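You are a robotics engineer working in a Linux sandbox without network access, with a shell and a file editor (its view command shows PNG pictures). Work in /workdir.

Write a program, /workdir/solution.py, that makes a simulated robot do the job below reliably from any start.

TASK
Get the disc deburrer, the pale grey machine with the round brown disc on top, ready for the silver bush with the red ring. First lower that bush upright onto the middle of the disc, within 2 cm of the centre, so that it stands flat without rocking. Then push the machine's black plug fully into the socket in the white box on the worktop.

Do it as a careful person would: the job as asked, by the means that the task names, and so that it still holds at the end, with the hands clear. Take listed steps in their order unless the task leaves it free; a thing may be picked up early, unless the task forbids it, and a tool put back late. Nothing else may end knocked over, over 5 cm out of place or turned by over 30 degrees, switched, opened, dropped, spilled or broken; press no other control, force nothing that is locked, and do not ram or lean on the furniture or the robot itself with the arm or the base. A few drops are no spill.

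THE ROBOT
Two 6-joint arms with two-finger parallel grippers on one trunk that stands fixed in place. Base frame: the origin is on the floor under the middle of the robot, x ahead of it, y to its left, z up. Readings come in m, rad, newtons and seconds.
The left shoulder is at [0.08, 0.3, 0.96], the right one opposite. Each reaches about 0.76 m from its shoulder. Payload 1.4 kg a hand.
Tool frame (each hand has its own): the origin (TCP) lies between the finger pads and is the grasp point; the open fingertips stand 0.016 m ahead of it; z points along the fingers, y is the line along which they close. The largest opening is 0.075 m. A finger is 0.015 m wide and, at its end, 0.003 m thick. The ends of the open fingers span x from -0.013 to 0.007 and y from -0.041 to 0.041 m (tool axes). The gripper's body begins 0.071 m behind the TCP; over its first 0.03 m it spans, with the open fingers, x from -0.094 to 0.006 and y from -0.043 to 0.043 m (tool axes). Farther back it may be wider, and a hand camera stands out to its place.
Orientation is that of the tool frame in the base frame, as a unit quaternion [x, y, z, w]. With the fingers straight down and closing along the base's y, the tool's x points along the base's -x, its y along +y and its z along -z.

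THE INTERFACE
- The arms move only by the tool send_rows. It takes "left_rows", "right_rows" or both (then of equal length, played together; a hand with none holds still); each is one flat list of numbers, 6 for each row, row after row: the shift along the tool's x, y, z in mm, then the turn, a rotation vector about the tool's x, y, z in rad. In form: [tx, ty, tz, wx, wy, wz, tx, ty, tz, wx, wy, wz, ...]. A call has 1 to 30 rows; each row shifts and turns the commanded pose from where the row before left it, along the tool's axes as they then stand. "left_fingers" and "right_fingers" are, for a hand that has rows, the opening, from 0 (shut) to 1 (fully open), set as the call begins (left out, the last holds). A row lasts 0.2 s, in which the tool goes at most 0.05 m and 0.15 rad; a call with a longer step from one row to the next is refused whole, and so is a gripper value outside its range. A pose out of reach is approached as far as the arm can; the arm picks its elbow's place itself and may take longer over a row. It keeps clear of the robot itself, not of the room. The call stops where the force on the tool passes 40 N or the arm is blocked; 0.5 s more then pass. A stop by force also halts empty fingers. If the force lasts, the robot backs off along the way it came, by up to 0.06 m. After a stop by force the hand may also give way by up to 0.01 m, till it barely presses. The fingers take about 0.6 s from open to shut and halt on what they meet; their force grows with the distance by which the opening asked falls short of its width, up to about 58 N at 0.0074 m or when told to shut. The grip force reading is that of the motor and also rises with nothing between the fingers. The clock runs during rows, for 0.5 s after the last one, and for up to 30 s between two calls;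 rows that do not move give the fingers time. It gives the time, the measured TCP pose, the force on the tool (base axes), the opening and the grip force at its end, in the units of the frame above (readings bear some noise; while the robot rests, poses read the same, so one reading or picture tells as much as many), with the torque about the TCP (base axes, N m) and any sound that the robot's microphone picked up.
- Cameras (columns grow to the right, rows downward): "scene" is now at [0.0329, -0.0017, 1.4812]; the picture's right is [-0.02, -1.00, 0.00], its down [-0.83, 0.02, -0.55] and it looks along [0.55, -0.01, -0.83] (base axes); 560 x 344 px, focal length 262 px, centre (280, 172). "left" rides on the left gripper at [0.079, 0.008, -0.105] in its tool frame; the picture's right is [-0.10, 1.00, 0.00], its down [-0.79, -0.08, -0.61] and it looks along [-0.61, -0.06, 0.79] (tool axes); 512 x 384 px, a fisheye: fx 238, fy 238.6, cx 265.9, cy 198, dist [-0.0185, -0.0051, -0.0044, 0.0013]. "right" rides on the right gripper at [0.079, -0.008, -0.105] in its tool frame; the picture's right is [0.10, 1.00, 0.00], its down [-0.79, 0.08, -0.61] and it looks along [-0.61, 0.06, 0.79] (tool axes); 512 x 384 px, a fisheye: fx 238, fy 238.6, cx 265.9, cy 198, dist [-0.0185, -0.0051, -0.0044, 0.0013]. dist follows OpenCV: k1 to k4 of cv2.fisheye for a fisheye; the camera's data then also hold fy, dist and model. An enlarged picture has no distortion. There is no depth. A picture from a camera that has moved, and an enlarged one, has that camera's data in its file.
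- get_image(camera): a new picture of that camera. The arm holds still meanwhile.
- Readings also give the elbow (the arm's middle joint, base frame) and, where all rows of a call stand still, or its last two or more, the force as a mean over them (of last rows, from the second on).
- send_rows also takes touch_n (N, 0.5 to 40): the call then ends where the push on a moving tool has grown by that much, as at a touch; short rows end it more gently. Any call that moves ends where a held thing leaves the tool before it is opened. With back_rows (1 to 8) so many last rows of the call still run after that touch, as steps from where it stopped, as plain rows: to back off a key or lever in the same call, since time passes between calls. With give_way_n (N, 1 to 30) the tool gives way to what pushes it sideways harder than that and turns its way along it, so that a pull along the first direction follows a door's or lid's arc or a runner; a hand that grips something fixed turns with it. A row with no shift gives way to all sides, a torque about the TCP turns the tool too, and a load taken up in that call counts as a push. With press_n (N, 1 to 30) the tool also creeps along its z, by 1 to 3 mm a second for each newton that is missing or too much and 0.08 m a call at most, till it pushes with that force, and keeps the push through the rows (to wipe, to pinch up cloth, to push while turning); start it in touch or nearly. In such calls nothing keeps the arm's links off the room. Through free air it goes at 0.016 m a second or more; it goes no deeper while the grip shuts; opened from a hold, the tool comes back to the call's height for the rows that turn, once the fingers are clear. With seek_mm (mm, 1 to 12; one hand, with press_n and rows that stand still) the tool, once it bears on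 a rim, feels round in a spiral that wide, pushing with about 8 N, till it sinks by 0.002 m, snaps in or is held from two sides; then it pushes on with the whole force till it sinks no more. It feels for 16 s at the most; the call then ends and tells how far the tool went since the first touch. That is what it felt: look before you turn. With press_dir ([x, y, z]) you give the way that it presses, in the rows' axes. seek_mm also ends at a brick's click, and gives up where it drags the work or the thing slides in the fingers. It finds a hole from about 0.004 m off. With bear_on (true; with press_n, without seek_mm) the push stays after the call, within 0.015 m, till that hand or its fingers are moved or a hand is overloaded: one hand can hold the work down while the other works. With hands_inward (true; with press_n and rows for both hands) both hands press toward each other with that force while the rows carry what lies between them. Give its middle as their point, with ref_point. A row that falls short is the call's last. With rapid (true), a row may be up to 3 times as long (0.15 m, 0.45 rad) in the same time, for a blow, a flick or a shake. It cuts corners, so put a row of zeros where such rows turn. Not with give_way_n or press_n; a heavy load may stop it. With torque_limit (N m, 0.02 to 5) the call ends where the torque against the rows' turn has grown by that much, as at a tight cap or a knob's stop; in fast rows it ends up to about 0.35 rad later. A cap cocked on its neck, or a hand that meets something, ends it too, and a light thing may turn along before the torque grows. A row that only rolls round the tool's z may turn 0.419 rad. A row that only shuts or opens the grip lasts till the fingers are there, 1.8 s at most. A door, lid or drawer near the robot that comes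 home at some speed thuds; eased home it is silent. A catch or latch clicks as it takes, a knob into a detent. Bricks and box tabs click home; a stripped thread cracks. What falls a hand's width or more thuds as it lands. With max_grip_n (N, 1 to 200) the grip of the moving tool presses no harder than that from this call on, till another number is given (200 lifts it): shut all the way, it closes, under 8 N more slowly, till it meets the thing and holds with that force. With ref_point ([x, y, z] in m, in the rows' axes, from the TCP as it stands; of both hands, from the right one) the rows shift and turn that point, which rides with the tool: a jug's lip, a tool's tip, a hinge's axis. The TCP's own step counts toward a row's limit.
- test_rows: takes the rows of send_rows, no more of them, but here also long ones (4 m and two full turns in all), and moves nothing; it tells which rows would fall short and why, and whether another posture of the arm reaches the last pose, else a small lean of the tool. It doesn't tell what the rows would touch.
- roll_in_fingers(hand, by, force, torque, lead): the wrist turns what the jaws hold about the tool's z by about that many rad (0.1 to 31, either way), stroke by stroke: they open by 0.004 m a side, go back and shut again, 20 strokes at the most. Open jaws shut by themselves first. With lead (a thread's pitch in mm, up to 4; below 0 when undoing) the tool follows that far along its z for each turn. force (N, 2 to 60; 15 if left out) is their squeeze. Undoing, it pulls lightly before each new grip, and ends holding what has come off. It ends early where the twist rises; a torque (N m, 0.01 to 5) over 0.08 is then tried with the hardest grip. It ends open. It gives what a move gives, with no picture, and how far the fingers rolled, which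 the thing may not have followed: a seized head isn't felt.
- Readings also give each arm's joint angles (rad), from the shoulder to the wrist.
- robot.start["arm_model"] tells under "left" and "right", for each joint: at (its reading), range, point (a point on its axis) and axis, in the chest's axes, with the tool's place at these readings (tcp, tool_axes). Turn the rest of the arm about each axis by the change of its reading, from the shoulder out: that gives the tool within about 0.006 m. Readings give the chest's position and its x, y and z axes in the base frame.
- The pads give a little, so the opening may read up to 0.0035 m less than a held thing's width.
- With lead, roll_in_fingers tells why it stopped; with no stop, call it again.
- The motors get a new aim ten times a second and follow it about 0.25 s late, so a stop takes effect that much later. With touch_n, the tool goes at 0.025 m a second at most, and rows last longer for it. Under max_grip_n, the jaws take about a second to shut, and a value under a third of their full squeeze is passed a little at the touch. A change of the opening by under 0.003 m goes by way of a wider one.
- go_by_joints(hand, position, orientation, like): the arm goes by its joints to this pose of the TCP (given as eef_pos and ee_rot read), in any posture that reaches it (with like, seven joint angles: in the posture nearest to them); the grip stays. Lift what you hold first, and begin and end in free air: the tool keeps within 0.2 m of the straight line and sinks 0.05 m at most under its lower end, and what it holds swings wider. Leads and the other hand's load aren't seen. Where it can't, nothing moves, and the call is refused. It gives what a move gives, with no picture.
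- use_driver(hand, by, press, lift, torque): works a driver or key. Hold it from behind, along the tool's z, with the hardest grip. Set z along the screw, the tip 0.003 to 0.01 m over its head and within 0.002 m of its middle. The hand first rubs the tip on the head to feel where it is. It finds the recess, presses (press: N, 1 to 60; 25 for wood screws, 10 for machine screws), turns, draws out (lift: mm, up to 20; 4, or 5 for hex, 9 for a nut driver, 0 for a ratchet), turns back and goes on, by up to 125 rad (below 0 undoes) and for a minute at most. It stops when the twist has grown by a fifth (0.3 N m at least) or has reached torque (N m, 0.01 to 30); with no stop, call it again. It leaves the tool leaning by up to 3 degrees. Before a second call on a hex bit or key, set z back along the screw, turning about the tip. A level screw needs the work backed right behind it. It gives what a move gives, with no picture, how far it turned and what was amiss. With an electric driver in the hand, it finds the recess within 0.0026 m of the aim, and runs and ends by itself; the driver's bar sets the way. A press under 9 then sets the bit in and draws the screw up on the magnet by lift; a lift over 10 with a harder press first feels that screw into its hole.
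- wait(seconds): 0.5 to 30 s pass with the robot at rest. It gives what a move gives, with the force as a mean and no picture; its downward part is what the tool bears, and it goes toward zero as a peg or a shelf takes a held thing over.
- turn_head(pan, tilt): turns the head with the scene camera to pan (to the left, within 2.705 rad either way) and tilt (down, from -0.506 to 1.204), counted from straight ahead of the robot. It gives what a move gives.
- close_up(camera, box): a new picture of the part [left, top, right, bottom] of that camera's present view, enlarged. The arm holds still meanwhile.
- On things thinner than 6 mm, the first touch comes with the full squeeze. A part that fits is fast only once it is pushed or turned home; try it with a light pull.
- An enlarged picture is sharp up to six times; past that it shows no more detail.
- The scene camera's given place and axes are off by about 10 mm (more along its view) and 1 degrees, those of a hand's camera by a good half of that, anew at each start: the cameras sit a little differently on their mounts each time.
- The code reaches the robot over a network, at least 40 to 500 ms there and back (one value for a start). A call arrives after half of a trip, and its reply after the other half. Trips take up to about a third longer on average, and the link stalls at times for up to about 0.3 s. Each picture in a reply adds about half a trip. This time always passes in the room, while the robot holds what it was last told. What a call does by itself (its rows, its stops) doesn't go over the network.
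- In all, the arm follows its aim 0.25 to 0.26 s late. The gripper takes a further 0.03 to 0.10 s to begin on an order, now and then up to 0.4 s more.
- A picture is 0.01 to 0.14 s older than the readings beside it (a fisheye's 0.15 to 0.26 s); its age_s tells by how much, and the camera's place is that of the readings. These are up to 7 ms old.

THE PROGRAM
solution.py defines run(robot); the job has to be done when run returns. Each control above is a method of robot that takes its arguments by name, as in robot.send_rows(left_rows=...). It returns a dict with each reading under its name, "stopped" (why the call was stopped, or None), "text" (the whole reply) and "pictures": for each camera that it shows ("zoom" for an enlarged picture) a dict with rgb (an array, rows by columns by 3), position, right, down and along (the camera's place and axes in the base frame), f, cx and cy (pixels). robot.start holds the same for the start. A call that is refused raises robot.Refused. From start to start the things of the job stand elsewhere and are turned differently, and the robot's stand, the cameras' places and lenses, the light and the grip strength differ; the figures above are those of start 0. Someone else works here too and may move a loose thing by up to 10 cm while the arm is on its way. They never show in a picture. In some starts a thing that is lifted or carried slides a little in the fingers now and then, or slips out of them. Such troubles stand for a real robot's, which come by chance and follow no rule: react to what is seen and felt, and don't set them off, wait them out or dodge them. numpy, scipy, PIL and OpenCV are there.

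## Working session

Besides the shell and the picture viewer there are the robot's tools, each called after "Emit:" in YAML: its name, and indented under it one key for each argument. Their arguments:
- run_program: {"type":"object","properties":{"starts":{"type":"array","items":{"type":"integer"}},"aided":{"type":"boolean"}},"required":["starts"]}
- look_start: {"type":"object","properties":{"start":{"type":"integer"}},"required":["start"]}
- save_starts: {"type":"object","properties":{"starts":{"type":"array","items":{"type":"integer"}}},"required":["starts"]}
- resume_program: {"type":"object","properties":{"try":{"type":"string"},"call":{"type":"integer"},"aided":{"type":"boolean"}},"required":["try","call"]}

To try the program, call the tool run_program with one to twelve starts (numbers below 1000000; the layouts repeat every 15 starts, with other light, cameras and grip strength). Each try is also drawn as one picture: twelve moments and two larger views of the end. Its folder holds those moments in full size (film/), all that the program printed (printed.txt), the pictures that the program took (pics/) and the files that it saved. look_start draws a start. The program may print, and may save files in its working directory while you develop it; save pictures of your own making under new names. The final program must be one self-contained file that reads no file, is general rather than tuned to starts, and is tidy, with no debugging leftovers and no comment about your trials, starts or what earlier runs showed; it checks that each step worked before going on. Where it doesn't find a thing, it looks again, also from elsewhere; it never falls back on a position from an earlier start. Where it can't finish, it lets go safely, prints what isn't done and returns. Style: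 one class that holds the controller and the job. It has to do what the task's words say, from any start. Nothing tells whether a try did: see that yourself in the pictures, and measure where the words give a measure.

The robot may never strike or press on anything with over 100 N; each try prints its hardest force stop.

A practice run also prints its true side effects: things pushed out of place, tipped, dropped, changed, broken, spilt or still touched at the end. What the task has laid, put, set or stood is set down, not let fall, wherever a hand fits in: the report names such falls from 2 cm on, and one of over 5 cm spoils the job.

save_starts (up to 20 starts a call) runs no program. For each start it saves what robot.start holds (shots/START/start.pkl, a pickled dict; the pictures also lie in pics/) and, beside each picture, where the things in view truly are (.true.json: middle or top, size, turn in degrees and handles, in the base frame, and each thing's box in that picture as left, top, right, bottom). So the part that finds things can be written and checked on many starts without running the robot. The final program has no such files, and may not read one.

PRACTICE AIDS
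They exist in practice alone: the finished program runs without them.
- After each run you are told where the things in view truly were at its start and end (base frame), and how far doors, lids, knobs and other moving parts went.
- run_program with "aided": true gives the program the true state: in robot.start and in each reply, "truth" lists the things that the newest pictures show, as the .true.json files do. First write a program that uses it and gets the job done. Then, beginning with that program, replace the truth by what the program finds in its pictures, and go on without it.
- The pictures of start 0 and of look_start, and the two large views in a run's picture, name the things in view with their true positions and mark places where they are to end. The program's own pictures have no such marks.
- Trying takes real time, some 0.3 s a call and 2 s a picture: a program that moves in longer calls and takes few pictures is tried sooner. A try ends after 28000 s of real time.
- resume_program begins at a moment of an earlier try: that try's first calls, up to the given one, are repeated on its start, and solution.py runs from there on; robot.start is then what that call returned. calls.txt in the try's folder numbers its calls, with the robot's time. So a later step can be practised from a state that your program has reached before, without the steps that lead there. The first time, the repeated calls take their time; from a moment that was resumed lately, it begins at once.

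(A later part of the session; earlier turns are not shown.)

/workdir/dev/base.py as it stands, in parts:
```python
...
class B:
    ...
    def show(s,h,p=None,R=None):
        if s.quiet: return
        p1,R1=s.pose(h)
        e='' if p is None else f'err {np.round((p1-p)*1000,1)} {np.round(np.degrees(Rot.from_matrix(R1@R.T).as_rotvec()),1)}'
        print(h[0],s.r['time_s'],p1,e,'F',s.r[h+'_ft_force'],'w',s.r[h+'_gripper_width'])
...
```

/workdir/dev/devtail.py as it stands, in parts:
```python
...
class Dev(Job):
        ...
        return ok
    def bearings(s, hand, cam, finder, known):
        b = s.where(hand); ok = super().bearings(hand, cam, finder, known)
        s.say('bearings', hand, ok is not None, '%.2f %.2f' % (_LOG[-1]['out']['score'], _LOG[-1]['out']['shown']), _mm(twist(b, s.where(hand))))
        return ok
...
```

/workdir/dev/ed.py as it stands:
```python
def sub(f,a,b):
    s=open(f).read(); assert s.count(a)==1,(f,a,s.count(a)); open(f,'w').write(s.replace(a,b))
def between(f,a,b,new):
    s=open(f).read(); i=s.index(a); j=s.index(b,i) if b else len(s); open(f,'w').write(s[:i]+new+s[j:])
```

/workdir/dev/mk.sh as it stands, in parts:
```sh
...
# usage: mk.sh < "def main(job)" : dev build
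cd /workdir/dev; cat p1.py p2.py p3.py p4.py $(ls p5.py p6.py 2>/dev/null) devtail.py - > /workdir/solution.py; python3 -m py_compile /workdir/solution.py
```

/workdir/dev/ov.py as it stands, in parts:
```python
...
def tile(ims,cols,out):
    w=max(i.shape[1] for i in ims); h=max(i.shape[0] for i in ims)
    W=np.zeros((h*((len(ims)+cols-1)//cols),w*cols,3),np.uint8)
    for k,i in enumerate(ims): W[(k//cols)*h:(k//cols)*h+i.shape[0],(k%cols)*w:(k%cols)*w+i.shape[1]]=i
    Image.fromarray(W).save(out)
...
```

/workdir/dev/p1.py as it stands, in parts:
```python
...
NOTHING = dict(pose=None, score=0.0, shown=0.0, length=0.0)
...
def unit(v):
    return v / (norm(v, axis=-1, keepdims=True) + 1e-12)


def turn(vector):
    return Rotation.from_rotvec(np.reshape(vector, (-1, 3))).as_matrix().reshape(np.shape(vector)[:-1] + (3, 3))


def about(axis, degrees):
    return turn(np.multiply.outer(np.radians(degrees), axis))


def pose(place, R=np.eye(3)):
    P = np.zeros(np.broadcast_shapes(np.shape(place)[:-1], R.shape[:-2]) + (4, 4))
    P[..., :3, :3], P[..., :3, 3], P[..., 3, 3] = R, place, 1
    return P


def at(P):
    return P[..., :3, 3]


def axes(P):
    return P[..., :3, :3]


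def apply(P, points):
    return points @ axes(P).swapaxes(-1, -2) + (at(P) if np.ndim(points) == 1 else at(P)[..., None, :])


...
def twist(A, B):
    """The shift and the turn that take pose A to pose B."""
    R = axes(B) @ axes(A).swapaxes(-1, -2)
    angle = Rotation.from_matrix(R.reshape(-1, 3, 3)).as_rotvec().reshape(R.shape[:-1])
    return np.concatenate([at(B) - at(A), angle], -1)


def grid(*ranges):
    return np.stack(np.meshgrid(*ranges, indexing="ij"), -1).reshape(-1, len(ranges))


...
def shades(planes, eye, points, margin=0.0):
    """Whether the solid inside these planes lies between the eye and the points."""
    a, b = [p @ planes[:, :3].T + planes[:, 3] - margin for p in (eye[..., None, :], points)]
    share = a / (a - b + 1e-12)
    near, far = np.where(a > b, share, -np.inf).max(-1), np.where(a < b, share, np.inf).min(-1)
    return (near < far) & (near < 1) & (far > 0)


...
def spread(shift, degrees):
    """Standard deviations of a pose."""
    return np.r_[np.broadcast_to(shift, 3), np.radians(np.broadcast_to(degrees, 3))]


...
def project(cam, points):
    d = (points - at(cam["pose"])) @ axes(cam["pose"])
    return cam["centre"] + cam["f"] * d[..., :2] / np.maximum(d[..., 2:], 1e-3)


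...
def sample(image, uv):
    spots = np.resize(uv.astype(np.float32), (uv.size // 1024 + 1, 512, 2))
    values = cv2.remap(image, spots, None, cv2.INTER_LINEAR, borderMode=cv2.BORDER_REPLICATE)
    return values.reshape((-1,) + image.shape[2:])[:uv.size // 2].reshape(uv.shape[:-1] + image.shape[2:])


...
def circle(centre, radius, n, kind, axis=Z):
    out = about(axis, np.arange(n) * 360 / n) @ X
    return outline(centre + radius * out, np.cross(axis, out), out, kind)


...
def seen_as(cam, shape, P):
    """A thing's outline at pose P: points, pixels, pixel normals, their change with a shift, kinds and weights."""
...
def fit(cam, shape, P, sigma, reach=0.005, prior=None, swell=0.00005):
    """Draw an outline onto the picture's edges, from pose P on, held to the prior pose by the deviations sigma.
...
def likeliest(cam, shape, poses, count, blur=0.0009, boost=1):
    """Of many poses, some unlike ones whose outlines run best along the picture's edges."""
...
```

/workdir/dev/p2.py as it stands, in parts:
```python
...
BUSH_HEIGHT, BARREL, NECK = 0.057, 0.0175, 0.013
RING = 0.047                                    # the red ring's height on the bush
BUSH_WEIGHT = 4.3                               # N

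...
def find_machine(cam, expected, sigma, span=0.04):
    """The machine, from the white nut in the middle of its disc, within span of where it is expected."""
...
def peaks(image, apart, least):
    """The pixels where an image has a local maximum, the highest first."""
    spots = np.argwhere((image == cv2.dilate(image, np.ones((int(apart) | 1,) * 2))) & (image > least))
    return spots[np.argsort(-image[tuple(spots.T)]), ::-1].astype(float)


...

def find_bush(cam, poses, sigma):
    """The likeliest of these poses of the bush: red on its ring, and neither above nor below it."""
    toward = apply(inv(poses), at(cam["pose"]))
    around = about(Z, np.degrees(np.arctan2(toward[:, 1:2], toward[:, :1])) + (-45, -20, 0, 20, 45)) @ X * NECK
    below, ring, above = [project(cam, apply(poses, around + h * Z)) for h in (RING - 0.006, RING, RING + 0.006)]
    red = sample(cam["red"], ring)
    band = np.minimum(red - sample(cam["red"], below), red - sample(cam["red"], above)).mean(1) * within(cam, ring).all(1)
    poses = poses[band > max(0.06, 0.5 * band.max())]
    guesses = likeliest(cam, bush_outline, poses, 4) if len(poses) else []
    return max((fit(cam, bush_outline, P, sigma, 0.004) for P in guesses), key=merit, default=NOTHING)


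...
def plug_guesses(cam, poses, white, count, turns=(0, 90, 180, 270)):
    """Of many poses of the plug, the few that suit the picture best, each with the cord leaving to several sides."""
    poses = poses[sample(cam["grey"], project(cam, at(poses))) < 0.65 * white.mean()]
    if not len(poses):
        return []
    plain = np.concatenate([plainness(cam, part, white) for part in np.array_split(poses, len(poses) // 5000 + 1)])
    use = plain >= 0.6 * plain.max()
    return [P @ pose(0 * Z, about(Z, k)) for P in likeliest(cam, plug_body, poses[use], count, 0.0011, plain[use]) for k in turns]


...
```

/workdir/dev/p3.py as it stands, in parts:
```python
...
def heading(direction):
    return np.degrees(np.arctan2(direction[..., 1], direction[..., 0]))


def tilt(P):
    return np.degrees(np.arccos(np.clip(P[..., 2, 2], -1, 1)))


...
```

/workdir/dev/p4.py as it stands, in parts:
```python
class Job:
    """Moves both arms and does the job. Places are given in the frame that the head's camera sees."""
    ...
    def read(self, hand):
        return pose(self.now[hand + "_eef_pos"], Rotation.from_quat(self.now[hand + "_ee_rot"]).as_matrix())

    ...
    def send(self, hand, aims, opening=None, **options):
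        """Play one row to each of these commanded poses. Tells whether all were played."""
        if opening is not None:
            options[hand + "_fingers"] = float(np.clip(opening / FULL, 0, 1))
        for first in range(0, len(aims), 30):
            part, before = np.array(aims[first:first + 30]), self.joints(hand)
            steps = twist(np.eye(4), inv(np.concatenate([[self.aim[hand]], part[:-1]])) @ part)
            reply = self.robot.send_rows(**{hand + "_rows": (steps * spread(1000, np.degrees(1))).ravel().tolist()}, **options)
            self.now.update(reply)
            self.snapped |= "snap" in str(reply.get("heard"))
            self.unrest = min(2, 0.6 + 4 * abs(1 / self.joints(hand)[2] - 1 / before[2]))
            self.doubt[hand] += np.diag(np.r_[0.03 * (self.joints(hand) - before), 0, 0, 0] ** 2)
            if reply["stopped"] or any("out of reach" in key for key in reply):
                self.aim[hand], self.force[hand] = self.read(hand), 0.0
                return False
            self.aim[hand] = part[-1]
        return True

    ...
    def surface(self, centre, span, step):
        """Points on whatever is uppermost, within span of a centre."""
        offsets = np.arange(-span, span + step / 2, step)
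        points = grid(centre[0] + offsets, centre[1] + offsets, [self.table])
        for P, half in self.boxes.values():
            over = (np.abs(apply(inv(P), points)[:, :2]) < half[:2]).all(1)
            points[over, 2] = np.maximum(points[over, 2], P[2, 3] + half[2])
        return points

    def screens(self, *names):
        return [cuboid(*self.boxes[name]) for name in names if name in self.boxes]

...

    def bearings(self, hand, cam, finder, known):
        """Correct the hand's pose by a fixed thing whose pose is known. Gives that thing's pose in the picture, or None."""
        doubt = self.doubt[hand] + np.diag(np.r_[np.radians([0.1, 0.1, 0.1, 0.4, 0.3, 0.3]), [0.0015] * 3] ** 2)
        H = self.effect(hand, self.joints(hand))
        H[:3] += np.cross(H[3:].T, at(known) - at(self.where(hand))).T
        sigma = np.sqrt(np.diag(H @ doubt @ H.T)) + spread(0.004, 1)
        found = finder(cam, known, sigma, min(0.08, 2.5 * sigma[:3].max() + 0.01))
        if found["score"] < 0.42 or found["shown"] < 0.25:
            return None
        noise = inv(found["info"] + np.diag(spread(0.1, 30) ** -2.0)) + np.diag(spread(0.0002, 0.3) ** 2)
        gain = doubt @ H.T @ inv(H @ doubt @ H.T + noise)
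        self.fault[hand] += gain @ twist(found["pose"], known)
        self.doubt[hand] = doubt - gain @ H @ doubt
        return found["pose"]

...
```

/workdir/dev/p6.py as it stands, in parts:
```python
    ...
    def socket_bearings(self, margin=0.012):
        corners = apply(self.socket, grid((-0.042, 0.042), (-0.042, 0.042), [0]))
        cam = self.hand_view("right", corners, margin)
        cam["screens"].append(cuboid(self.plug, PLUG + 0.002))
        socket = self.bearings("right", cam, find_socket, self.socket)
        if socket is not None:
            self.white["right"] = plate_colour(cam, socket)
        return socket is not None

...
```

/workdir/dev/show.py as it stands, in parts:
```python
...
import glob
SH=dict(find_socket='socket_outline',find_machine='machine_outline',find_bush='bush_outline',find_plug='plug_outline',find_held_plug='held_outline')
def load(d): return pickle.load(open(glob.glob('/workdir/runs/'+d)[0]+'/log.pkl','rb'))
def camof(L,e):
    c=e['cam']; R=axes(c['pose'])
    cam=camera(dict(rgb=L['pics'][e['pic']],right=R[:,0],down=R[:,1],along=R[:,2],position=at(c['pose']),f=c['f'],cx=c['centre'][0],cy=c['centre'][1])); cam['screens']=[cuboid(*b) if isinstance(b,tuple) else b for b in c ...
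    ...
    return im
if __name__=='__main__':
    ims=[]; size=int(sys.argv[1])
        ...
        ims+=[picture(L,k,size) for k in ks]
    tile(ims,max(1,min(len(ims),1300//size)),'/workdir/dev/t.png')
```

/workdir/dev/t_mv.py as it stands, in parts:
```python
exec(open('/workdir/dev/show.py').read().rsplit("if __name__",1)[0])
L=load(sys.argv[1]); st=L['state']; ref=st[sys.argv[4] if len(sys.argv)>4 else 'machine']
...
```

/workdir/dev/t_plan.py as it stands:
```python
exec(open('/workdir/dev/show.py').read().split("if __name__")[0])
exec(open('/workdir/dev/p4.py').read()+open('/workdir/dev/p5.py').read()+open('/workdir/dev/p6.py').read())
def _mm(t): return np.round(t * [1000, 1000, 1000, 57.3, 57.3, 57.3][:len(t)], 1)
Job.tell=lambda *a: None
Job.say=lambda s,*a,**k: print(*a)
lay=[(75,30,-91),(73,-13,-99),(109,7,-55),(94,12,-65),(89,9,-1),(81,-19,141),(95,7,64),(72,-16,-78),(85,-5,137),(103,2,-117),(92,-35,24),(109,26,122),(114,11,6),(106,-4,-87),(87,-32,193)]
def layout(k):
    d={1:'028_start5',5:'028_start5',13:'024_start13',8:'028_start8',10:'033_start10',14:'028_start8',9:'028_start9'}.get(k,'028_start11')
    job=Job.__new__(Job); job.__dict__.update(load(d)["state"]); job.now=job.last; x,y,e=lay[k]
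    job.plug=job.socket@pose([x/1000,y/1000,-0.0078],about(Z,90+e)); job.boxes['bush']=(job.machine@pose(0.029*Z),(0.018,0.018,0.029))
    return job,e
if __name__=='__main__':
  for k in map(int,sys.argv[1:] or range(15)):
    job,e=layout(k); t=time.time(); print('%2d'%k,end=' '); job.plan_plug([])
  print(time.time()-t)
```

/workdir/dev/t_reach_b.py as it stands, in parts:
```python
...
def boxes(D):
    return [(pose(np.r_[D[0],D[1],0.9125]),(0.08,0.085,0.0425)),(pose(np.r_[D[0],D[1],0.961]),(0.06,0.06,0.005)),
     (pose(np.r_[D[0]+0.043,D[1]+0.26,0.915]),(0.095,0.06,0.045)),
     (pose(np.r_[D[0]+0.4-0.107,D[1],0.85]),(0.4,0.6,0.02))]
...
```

```bash
cd /workdir/dev; cat > t_m.py <<'E'
exec(open('/workdir/dev/show.py').read().split("if __name__")[0])
import os
items=[]
for d in sorted(glob.glob('/workdir/runs/04[789]_*')+glob.glob('/workdir/runs/05[2-9]_*')):
    d=os.path.basename(d); L=load(d)
    for e in L['log']:
        if e['fn']=='find_machine' and L['pics'][e['pic']].shape[0]!=344 and not (d=='049_start14' and e['t']>40): items.append((d,e,camof(L,e)))
ims=[]; S=[]; t=time.time()
for d,e,cam in items:
    f=find_machine(cam,*e['args']); o=e['out']; S.append((o['score'],f['score']))
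    dd=norm(twist(o['pose'],f['pose'])[:3])*1000
    if min(f['score'],o['score'])<0.6 or dd>3: print(d,e['pic'],e['tag'],'%.2f -> %.2f  shown %.2f moved %.1f'%(o['score'],f['score'],f['shown'],dd), np.round(e['args'][1]*[1e3,1e3,1e3,57,57,57],1), 'off',np.round(twist(e['args'][0],f['pose'])*[1e3,1e3,1e3,57,57,57],1))
    if f['score']<0.6:
        im=gam(cam['rgb'].astype(np.uint8),0.7).copy(); _,uv,_,_,_,w,_=seen_as(cam,machine_outline,f['pose'])
        for q in uv[w>0]: cv2.circle(im,tuple(int(round(x*16)) for x in q),20,(0,255,0),-1,cv2.LINE_AA,4)
        im=cv2.resize(im[::-1,::-1],(256,256),interpolation=cv2.INTER_AREA); cv2.putText(im,'%s %d %.2f'%(d,e['pic'],f['score']),(3,14),0,0.45,(255,255,0),1); ims.append(im)
S=np.array(S); print(len(S),(S>0.6).sum(0),(time.time()-t)/len(S))
if ims: tile(ims[:20],5,'/workdir/dev/t.png')
E
OMP_NUM_THREADS=1 python3 t_m.py | tail -1
```

```text
86 [63 63] 0.3082561576089194
```

View /workdir/dev/t.png

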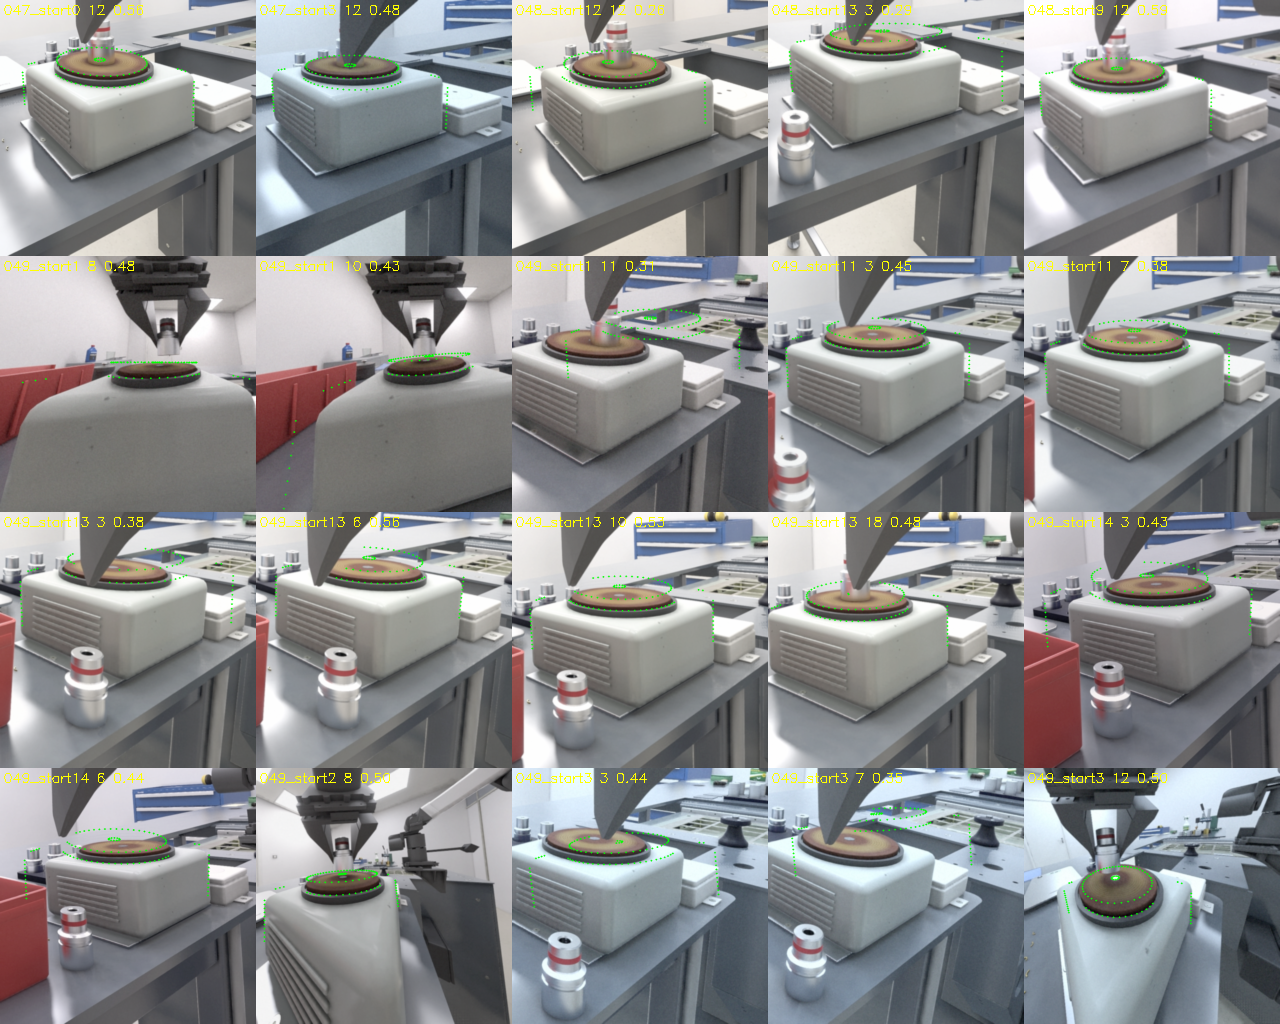

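```bash
cd /workdir/dev; python3 - <<'E'
from ed import *
between('p2.py','def find_machine(','def peaks(','''def find_machine(cam, expected, sigma, span=0.04):
    """The machine, within span of where it is expected."""
    way, offsets = at(expected) - at(cam["pose"]), np.arange(-span, span, 0.004)
    swings = grid(offsets, offsets, np.array([-1, 0, 1]) * sigma[3] * norm(way)) @ axes(cam["pose"]).T / norm(way)
    places = at(cam["pose"]) + (turn(swings) @ way) * (1 + np.array([-0.4, 0, 0.4]) * span / norm(way))[:, None, None]
    poses = pose(places, turn(swings) @ axes(expected)).reshape(-1, 4, 4)
    guesses = [expected] + likeliest(cam, machine_outline, poses, 8, 0.002)
    return max((fit(cam, machine_outline, P, sigma, 0.006, expected) for P in guesses), key=merit)


''')
E
OMP_NUM_THREADS=1 python3 t_m.py | sed -E 's/ +/ /g' | cut -c1-150; sed -n '/in hand/,/bush from head/p' ../runs/049_start8/lines.txt | head -16| sed -E 's/ +/ /g' | cut -c1-130; cat t_mv.py
```

```text
047_start0 12 first 0.56 -> 0.75 shown 1.00 moved 8.5 [11.2 9.6 23.9 1.7 2.8 1.6] off [-3.6 -9.2 -3.2 -0.3 0.4 -0.6]
047_start1 16 held 0.025 0.76 -> 0.58 shown 0.75 moved 4.5 [12.4 11.8 20.7 2.3 3. 1.9] off [ 6.3 17.3 5.1 -1. 0.3 -0.5]
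047_start3 12 first 0.48 -> 0.73 shown 1.00 moved 10.4 [11.8 13.2 23.3 1.8 2.9 2.1] off [ 4.4 -0.4 2.7 0.2 -0.5 1. ]
048_start10 12 first 0.66 -> 0.72 shown 1.00 moved 3.7 [13.2 12.9 19.7 2.1 2.7 2. ] off [ 6.4 2. -3.9 0.4 -0.2 0.7]
048_start12 12 first 0.26 -> 0.74 shown 1.00 moved 18.1 [11.2 9.5 23.5 1.7 2.8 1.6] off [ -5. -12.8 -2.7 -0.5 0.6 -0.5]
048_start13 3 first 0.29 -> 0.80 shown 1.00 moved 67.6 [34. 31.8 45.6 4.1 5.5 4. ] off [-1.9 -8.1 34.1 0.6 -3.4 -0.9]
048_start9 3 first 0.65 -> 0.79 shown 0.88 moved 7.6 [33.6 33. 45.1 4.5 5. 4.1] off [ 24.1 17. -16.5 2.6 0.8 2.6]
048_start9 12 first 0.59 -> 0.66 shown 1.00 moved 4.6 [11.7 10.7 20.8 2.1 2.5 1.7] off [ 6.8 0.1 -5.1 0.3 -0.1 0.9]
049_start1 8 held 0.025 0.48 -> 0.50 shown 0.94 moved 21.2 [15.4 17.7 23.6 3.3 3.4 2.9] off [21.1 13.2 -0.6 2.2 -0.2 0.5]
049_start1 10 held 0.012 0.43 -> 0.46 shown 0.82 moved 8.7 [7.5 8.2 8.9 1.7 1.8 2.4] off [ 9.9 -10.3 -4.2 -0.8 0. -0.1]
049_start1 11 first 0.31 -> 0.77 shown 0.87 moved 86.3 [16.5 20.9 21.3 2.8 2.9 3.1] off [ 26.9 22. -11.4 2.3 -3.5 2. ]
049_start11 3 first 0.45 -> 0.76 shown 0.95 moved 14.9 [34.5 30.5 37. 4.2 5.7 3.9] off [ 11.6 -7.4 -10.7 1.1 -0.4 -0.3]
049_start11 7 first 0.38 -> 0.79 shown 0.97 moved 19.1 [17.5 18.7 18.6 2.9 3. 3.3] off [ 7.2 -6.2 -11.4 0.3 -0.4 0.2]
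049_start13 3 first 0.38 -> 0.84 shown 0.71 moved 57.5 [36.3 30.2 41.8 3.9 5.9 3.9] off [-2.6 -1.2 23. 2. -3.9 -1.1]
049_start13 6 first 0.56 -> 0.81 shown 0.85 moved 13.8 [40.4 36.4 45.2 4.5 6.3 4.7] off [-2.7 -0.2 23.2 2. -3.9 -0.7]
049_start13 10 first 0.53 -> 0.83 shown 1.00 moved 14.5 [20.7 22.8 20.6 3. 3.2 3.5] off [ 6.8 -1.1 -12.9 2.7 1.6 -0.4]
049_start13 18 first 0.48 -> 0.77 shown 0.83 moved 8.7 [18.2 20.4 24.3 2.6 3.1 3. ] off [ 21.9 15. -13.9 1.9 1.4 1.3]
049_start14 3 first 0.43 -> 0.83 shown 0.96 moved 77.9 [34.1 30.9 35.4 4.4 5.7 3.9] off [-11.5 -29.2 -2.7 -0. 2.4 0.8]
049_start14 6 first 0.44 -> 0.48 shown 1.00 moved 20.9 [19.3 26.7 28.1 4.5 3.6 4.6] off [-15.7 -20.4 -1.4 -0.6 6. -1.8]
049_start2 8 held 0.025 0.50 -> 0.78 shown 1.00 moved 6.0 [13.8 13.6 18.7 2. 2.9 2.2] off [ 0.7 3.1 5.3 -0.6 -0.6 0.1]
049_start3 3 first 0.44 -> 0.83 shown 0.74 moved 27.3 [33.8 31.2 36.6 4.4 5.7 3.9] off [17.1 27.8 5.1 1.9 -4.4 3.6]
049_start3 7 first 0.35 -> 0.75 shown 0.77 moved 50.8 [19.1 22.6 20.4 3.3 3.3 3.7] off [22.9 21.8 2.8 1.9 -8.4 1.3]
049_start3 12 held 0.025 0.50 -> 0.48 shown 1.00 moved 13.5 [20.1 25.4 23.5 4. 4.4 4.5] off [ 11.9 -19.3 -14.3 2.2 2. 1.1]
049_start3 14 held 0.012 0.53 -> 0.42 shown 0.89 moved 11.6 [6.5 6.3 6.5 1.7 1.7 1.8] off [-1.6 2.9 1.1 0.9 -1.6 0. ]
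049_start3 15 first 0.27 -> 0.85 shown 0.79 moved 24.5 [14.4 19.7 17.8 2.4 2.7 2.9] off [ 8.1 7.8 -19.2 1.6 -2.7 3.7]
049_start8 3 first 0.32 -> 0.78 shown 0.91 moved 47.0 [33.5 30.7 34.9 4.4 5.6 3.9] off [ 15.8 -14.1 2.9 -0. -4.4 0.2]
86 [63 80] 2.3407352358795874
* 47 73.8 in hand [-4.2 0.7 0. 0.4 5.4 0. ] 0.0339 TRUE [-46. 132. 158.] yaw 25.0 tilt 3
 51 82.6 settle left True 3 [-1.1 0.6 -0.6 0.4 0.4 0.3] lead [ 3.6 -3.5 7.4 -1.2 -1.5 -0.1]
 53 83.9 bearings left True 0.80 0.81 [ 0.6 -4.3 -4.7 -0.1 -0.3 0.3]
 54 83.9 bush 0.77 0.81
* 54 83.9 in hand [ 1.6 -0.5 -0.1 -0.3 -1.6 -0. ] 0.0339 TRUE [ 0. -4. 145.] yaw 25.0 tilt 4
 58 91.6 settle left False 3 [-0.9 0.5 4.6 -0.2 0.1 0.2] lead [ 4.5 -0.9 7.5 -0.7 -1.9 0.1]
 60 93.0 bearings left True 0.76 0.84 [-1.4 -2.2 -0. -0.1 0. -0.2]
 62 96.3 settle left True 2 [-1. 0.3 1.1 0. 0. 0. ] lead [ 6.7 -0.1 8.3 -0.7 -1.8 0.4]
* 62 96.3 low TRUE [ -1. 0. 131.] yaw 25.0 tilt 3 [-3.0, 1.9, -0.8]
 63 99.7 down [-2.9 1.4 -2.3 0.7 1.1 -0.1] [2.0, -1.7, 5.0]
* 65 102.9 SEND left False None ["left hand out of reach, approached as far as the arm can: row 1 (row 1: the arm can't take"]
 69 111.5 bearings left True 0.76 0.68 [ 0.1 -0.1 -0.4 -0.6 -0.1 -0.3]
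* 70 111.5 bush from head [-1.4 0.7 0.7] TRUE [ -2. 1. 125.] yaw 55.0 tilt 0
exec(open('/workdir/dev/show.py').read().rsplit("if __name__",1)[0])
L=load(sys.argv[1]); st=L['state']; ref=st[sys.argv[4] if len(sys.argv)>4 else 'machine']
np.set_printoptions(precision=1,suppress=True)
for h,aim,rd,wh,q,F,w,t in st['moves']:
    if float(sys.argv[2])<=t<=float(sys.argv[3]):
        print('%.1f'%t,(at(wh)-at(ref))*1000,'az %.1f lean %.1f roll %.1f'%(heading(wh[:3,1])-90,180-tilt(wh),np.degrees(wh[2,1])),'lead',twist(rd,aim)*[1000,1000,1000,57,57,57],np.round(q,2).tolist(),np.round(F),round(w*1000))
```

```bash
cd /workdir/dev; python3 - <<'E'
from ed import *
sub('p4.py','''            if reply["stopped"] or any("out of reach" in key for key in reply):''','''            if reply["stopped"]:''')
sub('p4.py','def bearings(self, hand, cam, finder, known):','def bearings(self, hand, cam, finder, known, least):')
sub('p4.py','found["score"] < 0.42 or','found["score"] < least or')
sub('p6.py','find_socket, self.socket)','find_socket, self.socket, 0.42)')
sub('devtail.py','def bearings(s, hand, cam, finder, known):','def bearings(s, hand, cam, finder, known, least):')
sub('devtail.py','super().bearings(hand, cam, finder, known)','super().bearings(hand, cam, finder, known, least)')
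sub('p2.py','BUSH_WEIGHT = 4.3 ','BUSH_WEIGHT = 3.0 ')
sub('p2.py','''def find_bush(cam, poses, sigma):''','''def bush_poses(cam, places):
    """The bush standing, and lying with its ring over these places, wherever the ring would show something red."""
    def reddish(rings):
        return sample(cam["red"], project(cam, rings + NECK * unit(at(cam["pose"]) - rings))) > 0.05

    standing, rings = places[reddish(places + RING * Z)], places[reddish(places + BARREL * Z)] + BARREL * Z
    lying = pose(rings[:, None], about(Z, np.arange(0, 360, 15)) @ about(Y, 90)) @ pose(-RING * Z)
    return np.concatenate([pose(standing), lying.reshape(-1, 4, 4)])


def find_bush(cam, poses, sigma):''')
E
cat > t_lf.py <<'E'
exec(open('/workdir/dev/t_plan.py').read().rsplit("if __name__",1)[0])
import os
ims=[]
for d in sorted(glob.glob('/workdir/runs/04[789]_*')+glob.glob('/workdir/runs/05[2-9]_*'))[int(sys.argv[1]):]:
    d=os.path.basename(d); L=load(d); job=Job.__new__(Job); job.__dict__.update(L['state']); job.boxes.pop('bush',None); n=0; last=None
    for e in L['log']:
        if e['fn']=='find_bush' and L['pics'][e['pic']].shape[0]==344 and e['t']!=last and n<3:
            last=e['t']; n+=1
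            cam=camof(L,e); centre=at(job.machine)+[-0.03,0.1,-0.06]; t=time.time()
            poses=bush_poses(cam,job.surface(centre,0.2,0.002))
            f=find_bush(cam,poses,spread((0.01,0.01,0.003),(2,2,5)))
            T=[x for x in e['truth'] if x['name']=='red-ringed short bush']
            tr=(np.array(T[0]['centre'])-job.T0['abrasive disc']['centre']-[0,0,.005])*1000 if T else np.zeros(3)
            if f['score']: print(d,e['pic'],len(poses),'%.2f->%.2f'%(e['out']['score'],f['score']),np.round((apply(f['pose'],0.0285*Z)-at(job.machine))*1000-tr),'tilt %.0f head %.0f'%(tilt(f['pose']),heading(f['pose'][:3,2])),'%.1fs'%(time.time()-t))
            else: print(d,'none')
E
OMP_NUM_THREADS=1 python3 t_lf.py 0
```

```text
047_start0 4 365477 0.76->0.57 [183. 102. -13.] tilt 90 head -74 0.9s
047_start0 13 311567 0.78->0.44 [ 33. 212. -19.] tilt 90 head 1 0.6s
047_start1 4 225967 0.78->0.69 [194.  75. -14.] tilt 90 head -75 0.5s
047_start1 8 221973 0.77->0.67 [192.  94. -14.] tilt 90 head -75 0.5s
047_start1 12 220751 0.77->0.66 [191.  92. -14.] tilt 90 head -75 0.5s
047_start2 4 133581 0.73->0.39 [ 19. 101. -11.] tilt 90 head -90 0.3s
047_start2 8 154994 0.32->0.36 [17. -3. -0.] tilt 90 head 105 0.3s
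047_start3 4 152612 0.78->0.38 [ 43.  30. -13.] tilt 90 head 103 0.3s
047_start3 13 176413 0.78->0.46 [  70.  219. -108.] tilt 90 head -74 0.4s
047_start4 4 188975 0.72->0.49 [191.  79. -13.] tilt 90 head -74 0.4s
047_start4 13 155644 0.74->0.53 [ 102.  221. -109.] tilt 90 head -59 0.3s
047_start6 4 158781 0.71->0.59 [109.  81. -11.] tilt 90 head -73 0.3s
047_start6 13 125106 0.80->0.43 [ 82. 264. -17.] tilt 89 head 101 0.3s
048_start10 4 169321 0.75->0.40 [ 17.  -3. -13.] tilt 89 head 88 0.4s
048_start10 13 158946 0.76->0.35 [ -15.  211. -109.] tilt 90 head -92 0.4s
048_start11 4 153596 0.39->0.46 [166.   8. -12.] tilt 90 head -87 0.3s
048_start12 4 160379 0.73->0.55 [178. 101. -13.] tilt 90 head -74 0.3s
048_start12 13 125060 0.83->0.55 [ 111.  217. -109.] tilt 90 head -74 0.3s
048_start13 4 135639 0.72->0.40 [ 91.  66. -12.] tilt 90 head -90 0.3s
048_start13 7 134536 0.72->0.56 [169.  71. -12.] tilt 90 head -76 0.3s
048_start13 12 129331 0.71->0.63 [ 72.  50. -12.] tilt 90 head -75 0.3s
048_start14 4 175685 0.75->0.41 [154.  66. -13.] tilt 90 head -73 0.4s
048_start14 13 141106 0.79->0.51 [ 107.  227. -109.] tilt 90 head -60 0.3s
048_start7 4 162037 0.72->0.49 [125. 131.  77.] tilt 90 head 103 0.3s
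048_start7 13 122791 0.80->0.57 [  98.  223. -109.] tilt 90 head -74 0.3s
048_start8 4 175324 0.77->0.54 [168.  99. -13.] tilt 90 head -73 0.4s
048_start8 13 142089 0.77->0.53 [ 103.  228. -109.] tilt 90 head -73 0.3s
048_start9 4 118875 0.78->0.42 [135.  92.  78.] tilt 90 head -62 0.3s
048_start9 13 94427 0.79->0.37 [ 89. 217. -18.] tilt 90 head -60 0.2s
049_start1 4 284906 0.78->0.65 [193.  75. -14.] tilt 90 head -75 0.7s
049_start1 12 267851 0.80->0.54 [  79.  226. -110.] tilt 90 head -74 0.5s
049_start11 4 205530 0.78->0.40 [ 64.   6. -13.] tilt 90 head -73 0.4s
049_start11 8 209944 0.29->0.78 [ 7.  7. -1.] tilt 88 head 88 0.4s
049_start11 12 209999 0.27->0.77 [ 7.  7. -1.] tilt 88 head 88 0.4s
049_start13 4 219316 0.71->0.44 [153.  70.  78.] tilt 91 head -63 0.4s
049_start13 7 219452 0.72->0.43 [153.  70.  78.] tilt 91 head -63 0.4s
049_start13 11 220082 0.70->0.47 [131.  64.  78.] tilt 91 head -64 0.4s
049_start14 4 205503 0.74->0.42 [154.  66. -13.] tilt 90 head -73 0.4s
049_start14 7 205576 0.76->0.41 [154.  66. -13.] tilt 90 head -73 0.4s
049_start14 10 205410 0.75->0.44 [154.  66. -13.] tilt 90 head -73 0.4s
049_start2 4 221267 0.70->0.43 [  7.  -5. -12.] tilt 91 head 70 0.4s
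049_start2 12 207344 0.80->0.43 [  11.  218. -107.] tilt 90 head -74 0.4s
049_start3 4 221631 0.78->0.46 [186.  63. -13.] tilt 90 head -74 0.4s
049_start3 8 222173 0.73->0.46 [ 79.  70. -12.] tilt 90 head -60 0.4s
049_start3 16 209774 0.79->0.46 [ 110.  220. -109.] tilt 90 head -74 0.4s
049_start8 4 209299 0.74->0.47 [168. 100. -14.] tilt 90 head -73 0.5s
049_start8 8 209320 0.75->0.45 [163.  95. -13.] tilt 90 head -73 0.4s
049_start8 16 193731 0.82->0.55 [  24.  230. -109.] tilt 90 head -73 0.4s
```

```bash
cd /workdir/dev; python3 - <<'E'
from ed import *
between('p2.py','def bush_poses(','def find_bush(','''def bush_poses(cam, places, lying):
    """The bush standing on these places, or lying with its ring over them, wherever the ring would show something red."""
    eye, rings = at(cam["pose"]), places + (BARREL if lying else RING) * Z
    use = sample(cam["red"], project(cam, rings + NECK * unit(eye - rings))) > 0.05
    for screen in cam["screens"]:
        use &= ~shades(screen, eye, rings)
    R = about(Z, np.arange(0, 360, 15)) @ about(Y, 90) if lying else np.eye(3)
    return (pose(rings[use, None], R) @ pose(-RING * Z)).reshape(-1, 4, 4)


''')
sub('p2.py','''    toward = apply(inv(poses), at(cam["pose"]))
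''','''    if not len(poses):
        return NOTHING
    toward = apply(inv(poses), at(cam["pose"]))
''')
sub('p4.py','''        for P, half in self.boxes.values():
            over =''','''        for P, half in (box for name, box in self.boxes.items() if name != "bin"):
            over =''')
s=open('t_lf.py').read()
s=s[:s.index('            poses=bush')]+'''            cam['screens']=job.screens('case','bin'); out=[]
            T=[x for x in e['truth'] if x['name']=='red-ringed short bush']
            tr=(np.array(T[0]['centre'])-job.T0['abrasive disc']['centre']-[0,0,.005])*1000 if T else np.zeros(3)
            for lying in (0,1):
                poses=bush_poses(cam,job.surface(centre,0.2,0.002),lying)
                f=find_bush(cam,poses,spread((0.01,0.01,0.003),(2,2,5)))
                out.append('%.2f %.2f '%(f['score'],f['shown'])+(str(np.round((apply(f['pose'],0.0285*Z)-at(job.machine))*1000-tr)) if f['score']>0.45 else ''))
            print(d[1:3]+d[9:],e['pic'],*out,sep='|',end='\\n')
'''
open('t_lf.py','w').write(s)
E
OMP_NUM_THREADS=1 python3 t_lf.py 0 | sed -E 's/ +/ /g; s/\.([] ])/\1/g' | paste - - 
```

```text
470|4|0.00 0.00 |0.57 0.22 [183 102 -13]	470|13|0.00 0.00 |0.55 0.22 [ 102 224 -109]
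471|4|0.00 0.00 |0.69 0.24 [194 75 -14]	471|8|0.00 0.00 |0.67 0.24 [192 94 -14]
471|12|0.27 0.75 |0.66 0.24 [191 92 -14]	472|4|0.26 1.00 |0.39 0.32 
472|8|0.24 1.00 |0.36 0.85 	473|4|0.24 1.00 |0.38 0.90 
473|13|0.00 0.00 |0.46 0.22 [ 70 219 -108]	474|4|0.00 0.00 |0.49 0.20 [191 79 -13]
474|13|0.19 0.68 |0.53 0.29 [ 102 221 -109]	476|4|0.00 0.00 |0.59 0.23 [109 81 -11]
476|13|0.15 0.67 |0.59 0.23 [ 90 218 -107]	4810|4|0.00 0.00 |0.40 1.00 
4810|13|0.00 0.00 |0.35 0.59 	4811|4|0.00 0.00 |0.46 0.44 [166 8 -12]
4812|4|0.00 0.00 |0.55 0.27 [178 101 -13]	4812|13|0.18 1.00 |0.55 0.27 [ 111 217 -109]
4813|4|0.31 1.00 |0.40 0.60 	4813|7|0.30 1.00 |0.56 0.22 [169 71 -12]
4813|12|0.00 0.00 |0.63 0.24 [ 72 50 -12]	4814|4|0.00 0.00 |0.41 0.34 
4814|13|0.26 1.00 |0.51 0.32 [ 107 227 -109]	487|4|0.18 1.00 |0.58 0.24 [138 86 -13]
487|13|0.25 1.00 |0.57 0.24 [ 98 223 -109]	488|4|0.00 0.00 |0.54 0.27 [168 99 -13]
488|13|0.00 0.00 |0.53 0.27 [ 103 228 -109]	489|4|0.00 0.00 |0.32 1.00 
489|13|0.22 1.00 |0.34 1.00 	491|4|0.00 0.00 |0.65 0.24 [193 75 -14]
491|12|0.00 0.00 |0.54 0.25 [ 79 226 -110]	4911|4|0.00 0.00 |0.40 0.54 
4911|8|0.29 1.00 |0.78 1.00 [ 7 7 -1]	4911|12|0.26 1.00 |0.77 1.00 [ 7 7 -1]
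4913|4|0.00 0.00 |0.66 0.21 [ 84 71 -12]	4913|7|0.00 0.00 |0.63 0.21 [127 71 -12]
4913|11|0.00 0.00 |0.64 0.21 [ 63 65 -12]	4914|4|0.00 0.00 |0.42 0.34 
4914|7|0.00 0.00 |0.41 0.34 	4914|10|0.00 0.00 |0.44 0.34 
492|4|0.00 0.00 |0.43 0.88 	492|12|0.00 0.00 |0.43 0.23 
493|4|0.00 0.00 |0.46 0.31 [186 63 -13]	493|8|0.00 0.00 |0.46 0.31 [ 79 70 -12]
493|16|0.00 0.00 |0.46 0.29 [ 110 220 -109]	498|4|0.00 0.00 |0.47 0.30 [168 100 -14]
498|8|0.00 0.00 |0.45 0.30 [163 95 -13]	498|16|0.00 0.00 |0.55 0.20 [ 24 230 -109]
```

```bash
cd /workdir/dev; python3 - <<'E'
from ed import *
between('p2.py','def bush_poses(','def find_bush(','''def bush_poses(cam, places, lying):
    """The bush standing or lying on these places, as far as nothing hides them."""
    for screen in cam["screens"]:
        places = places[~shades(screen, at(cam["pose"]), places + BARREL * Z)]
    if not lying:
        return pose(places)
    return (pose(places[:, None] + BARREL * Z, about(Z, np.arange(0, 360, 15)) @ about(Y, 90)) @ pose(-0.025 * Z)).reshape(-1, 4, 4)


''')
sub('t_lf.py','0.2,0.002)','0.2,0.003 if lying else 0.002)')
E
OMP_NUM_THREADS=1 python3 t_lf.py 0 | sed -E 's/ +/ /g; s/\.([] ])/\1/g' | paste - - ; python3 show.py 600 '047_start2@8,9'
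```

```text
470|4|0.76 1.00 [-1 -0 -2]|0.34 1.00 	470|13|0.78 1.00 [ 1 -0 -1]|0.35 1.00 
471|4|0.78 1.00 [ 5 4 -2]|0.33 1.00 	471|8|0.77 1.00 [ 5 3 -2]|0.39 1.00 
471|12|0.77 1.00 [ 5 3 -2]|0.36 1.00 	472|4|0.73 1.00 [-2 -2 -1]|0.38 1.00 
472|8|0.32 1.00 |0.74 1.00 [-2 -2 -1]	473|4|0.78 1.00 [ 3 1 -2]|0.36 1.00 
473|13|0.78 1.00 [ 1 1 -2]|0.36 1.00 	474|4|0.72 1.00 [ 0 -1 -2]|0.31 1.00 
474|13|0.74 1.00 [ 1 0 -1]|0.34 1.00 	476|4|0.71 1.00 [-6 -2 -1]|0.38 1.00 
476|13|0.80 1.00 [ 1 1 -1]|0.34 1.00 	4810|4|0.75 1.00 [-2 -1 -2]|0.39 1.00 
4810|13|0.76 1.00 [ 0 -0 -1]|0.32 0.86 	4811|4|0.39 1.00 |0.52 0.64 [ 253 -292 -13]
4812|4|0.73 1.00 [ 4 2 -3]|0.36 1.00 	4812|13|0.83 1.00 [ 1 -0 -1]|0.36 1.00 
4813|4|0.72 1.00 [-3 -2 -1]|0.37 1.00 	4813|7|0.72 1.00 [-3 -2 -1]|0.37 0.91 
4813|12|0.71 1.00 [-5 -2 -1]|0.42 0.99 	4814|4|0.75 1.00 [ 3 4 -2]|0.38 1.00 
4814|13|0.79 1.00 [ 1 -0 0]|0.38 1.00 	487|4|0.72 1.00 [-1 -0 -2]|0.39 1.00 
487|13|0.80 1.00 [ 1 -0 -1]|0.35 1.00 	488|4|0.77 1.00 [ 2 3 -2]|0.37 1.00 
488|13|0.78 1.00 [ 1 -0 -0]|0.33 1.00 	489|4|0.78 1.00 [-0 0 -1]|0.36 1.00 
489|13|0.79 1.00 [ 1 -0 -1]|0.33 1.00 	491|4|0.78 1.00 [ 5 4 -2]|0.32 1.00 
491|12|0.80 1.00 [ 2 0 -1]|0.35 1.00 	4911|4|0.78 1.00 [ 6 6 -1]|0.38 0.88 
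4911|8|0.29 1.00 |0.77 1.00 [ 8 7 -1]	4911|12|0.26 1.00 |0.77 1.00 [ 8 7 -1]
4913|4|0.71 1.00 [-3 -2 -1]|0.35 1.00 	4913|7|0.73 1.00 [-3 -2 -1]|0.38 1.00 
4913|11|0.70 1.00 [-4 -3 -1]|0.38 1.00 	4914|4|0.74 1.00 [ 3 4 -2]|0.40 1.00 
4914|7|0.76 1.00 [ 3 4 -2]|0.38 1.00 	4914|10|0.75 1.00 [ 3 4 -2]|0.38 1.00 
492|4|0.70 1.00 [-2 -2 -1]|0.44 1.00 	492|12|0.80 1.00 [ 0 0 -1]|0.38 1.00 
493|4|0.78 1.00 [ 3 1 -2]|0.37 1.00 	493|8|0.73 1.00 [ 3 1 -2]|0.35 1.00 
493|16|0.79 1.00 [ 0 1 -1]|0.36 1.00 	498|4|0.74 1.00 [ 2 4 -2]|0.39 1.00 
498|8|0.75 1.00 [ 2 4 -2]|0.39 1.00 	498|16|0.82 1.00 [ 0 -1 0]|0.39 1.00 
```

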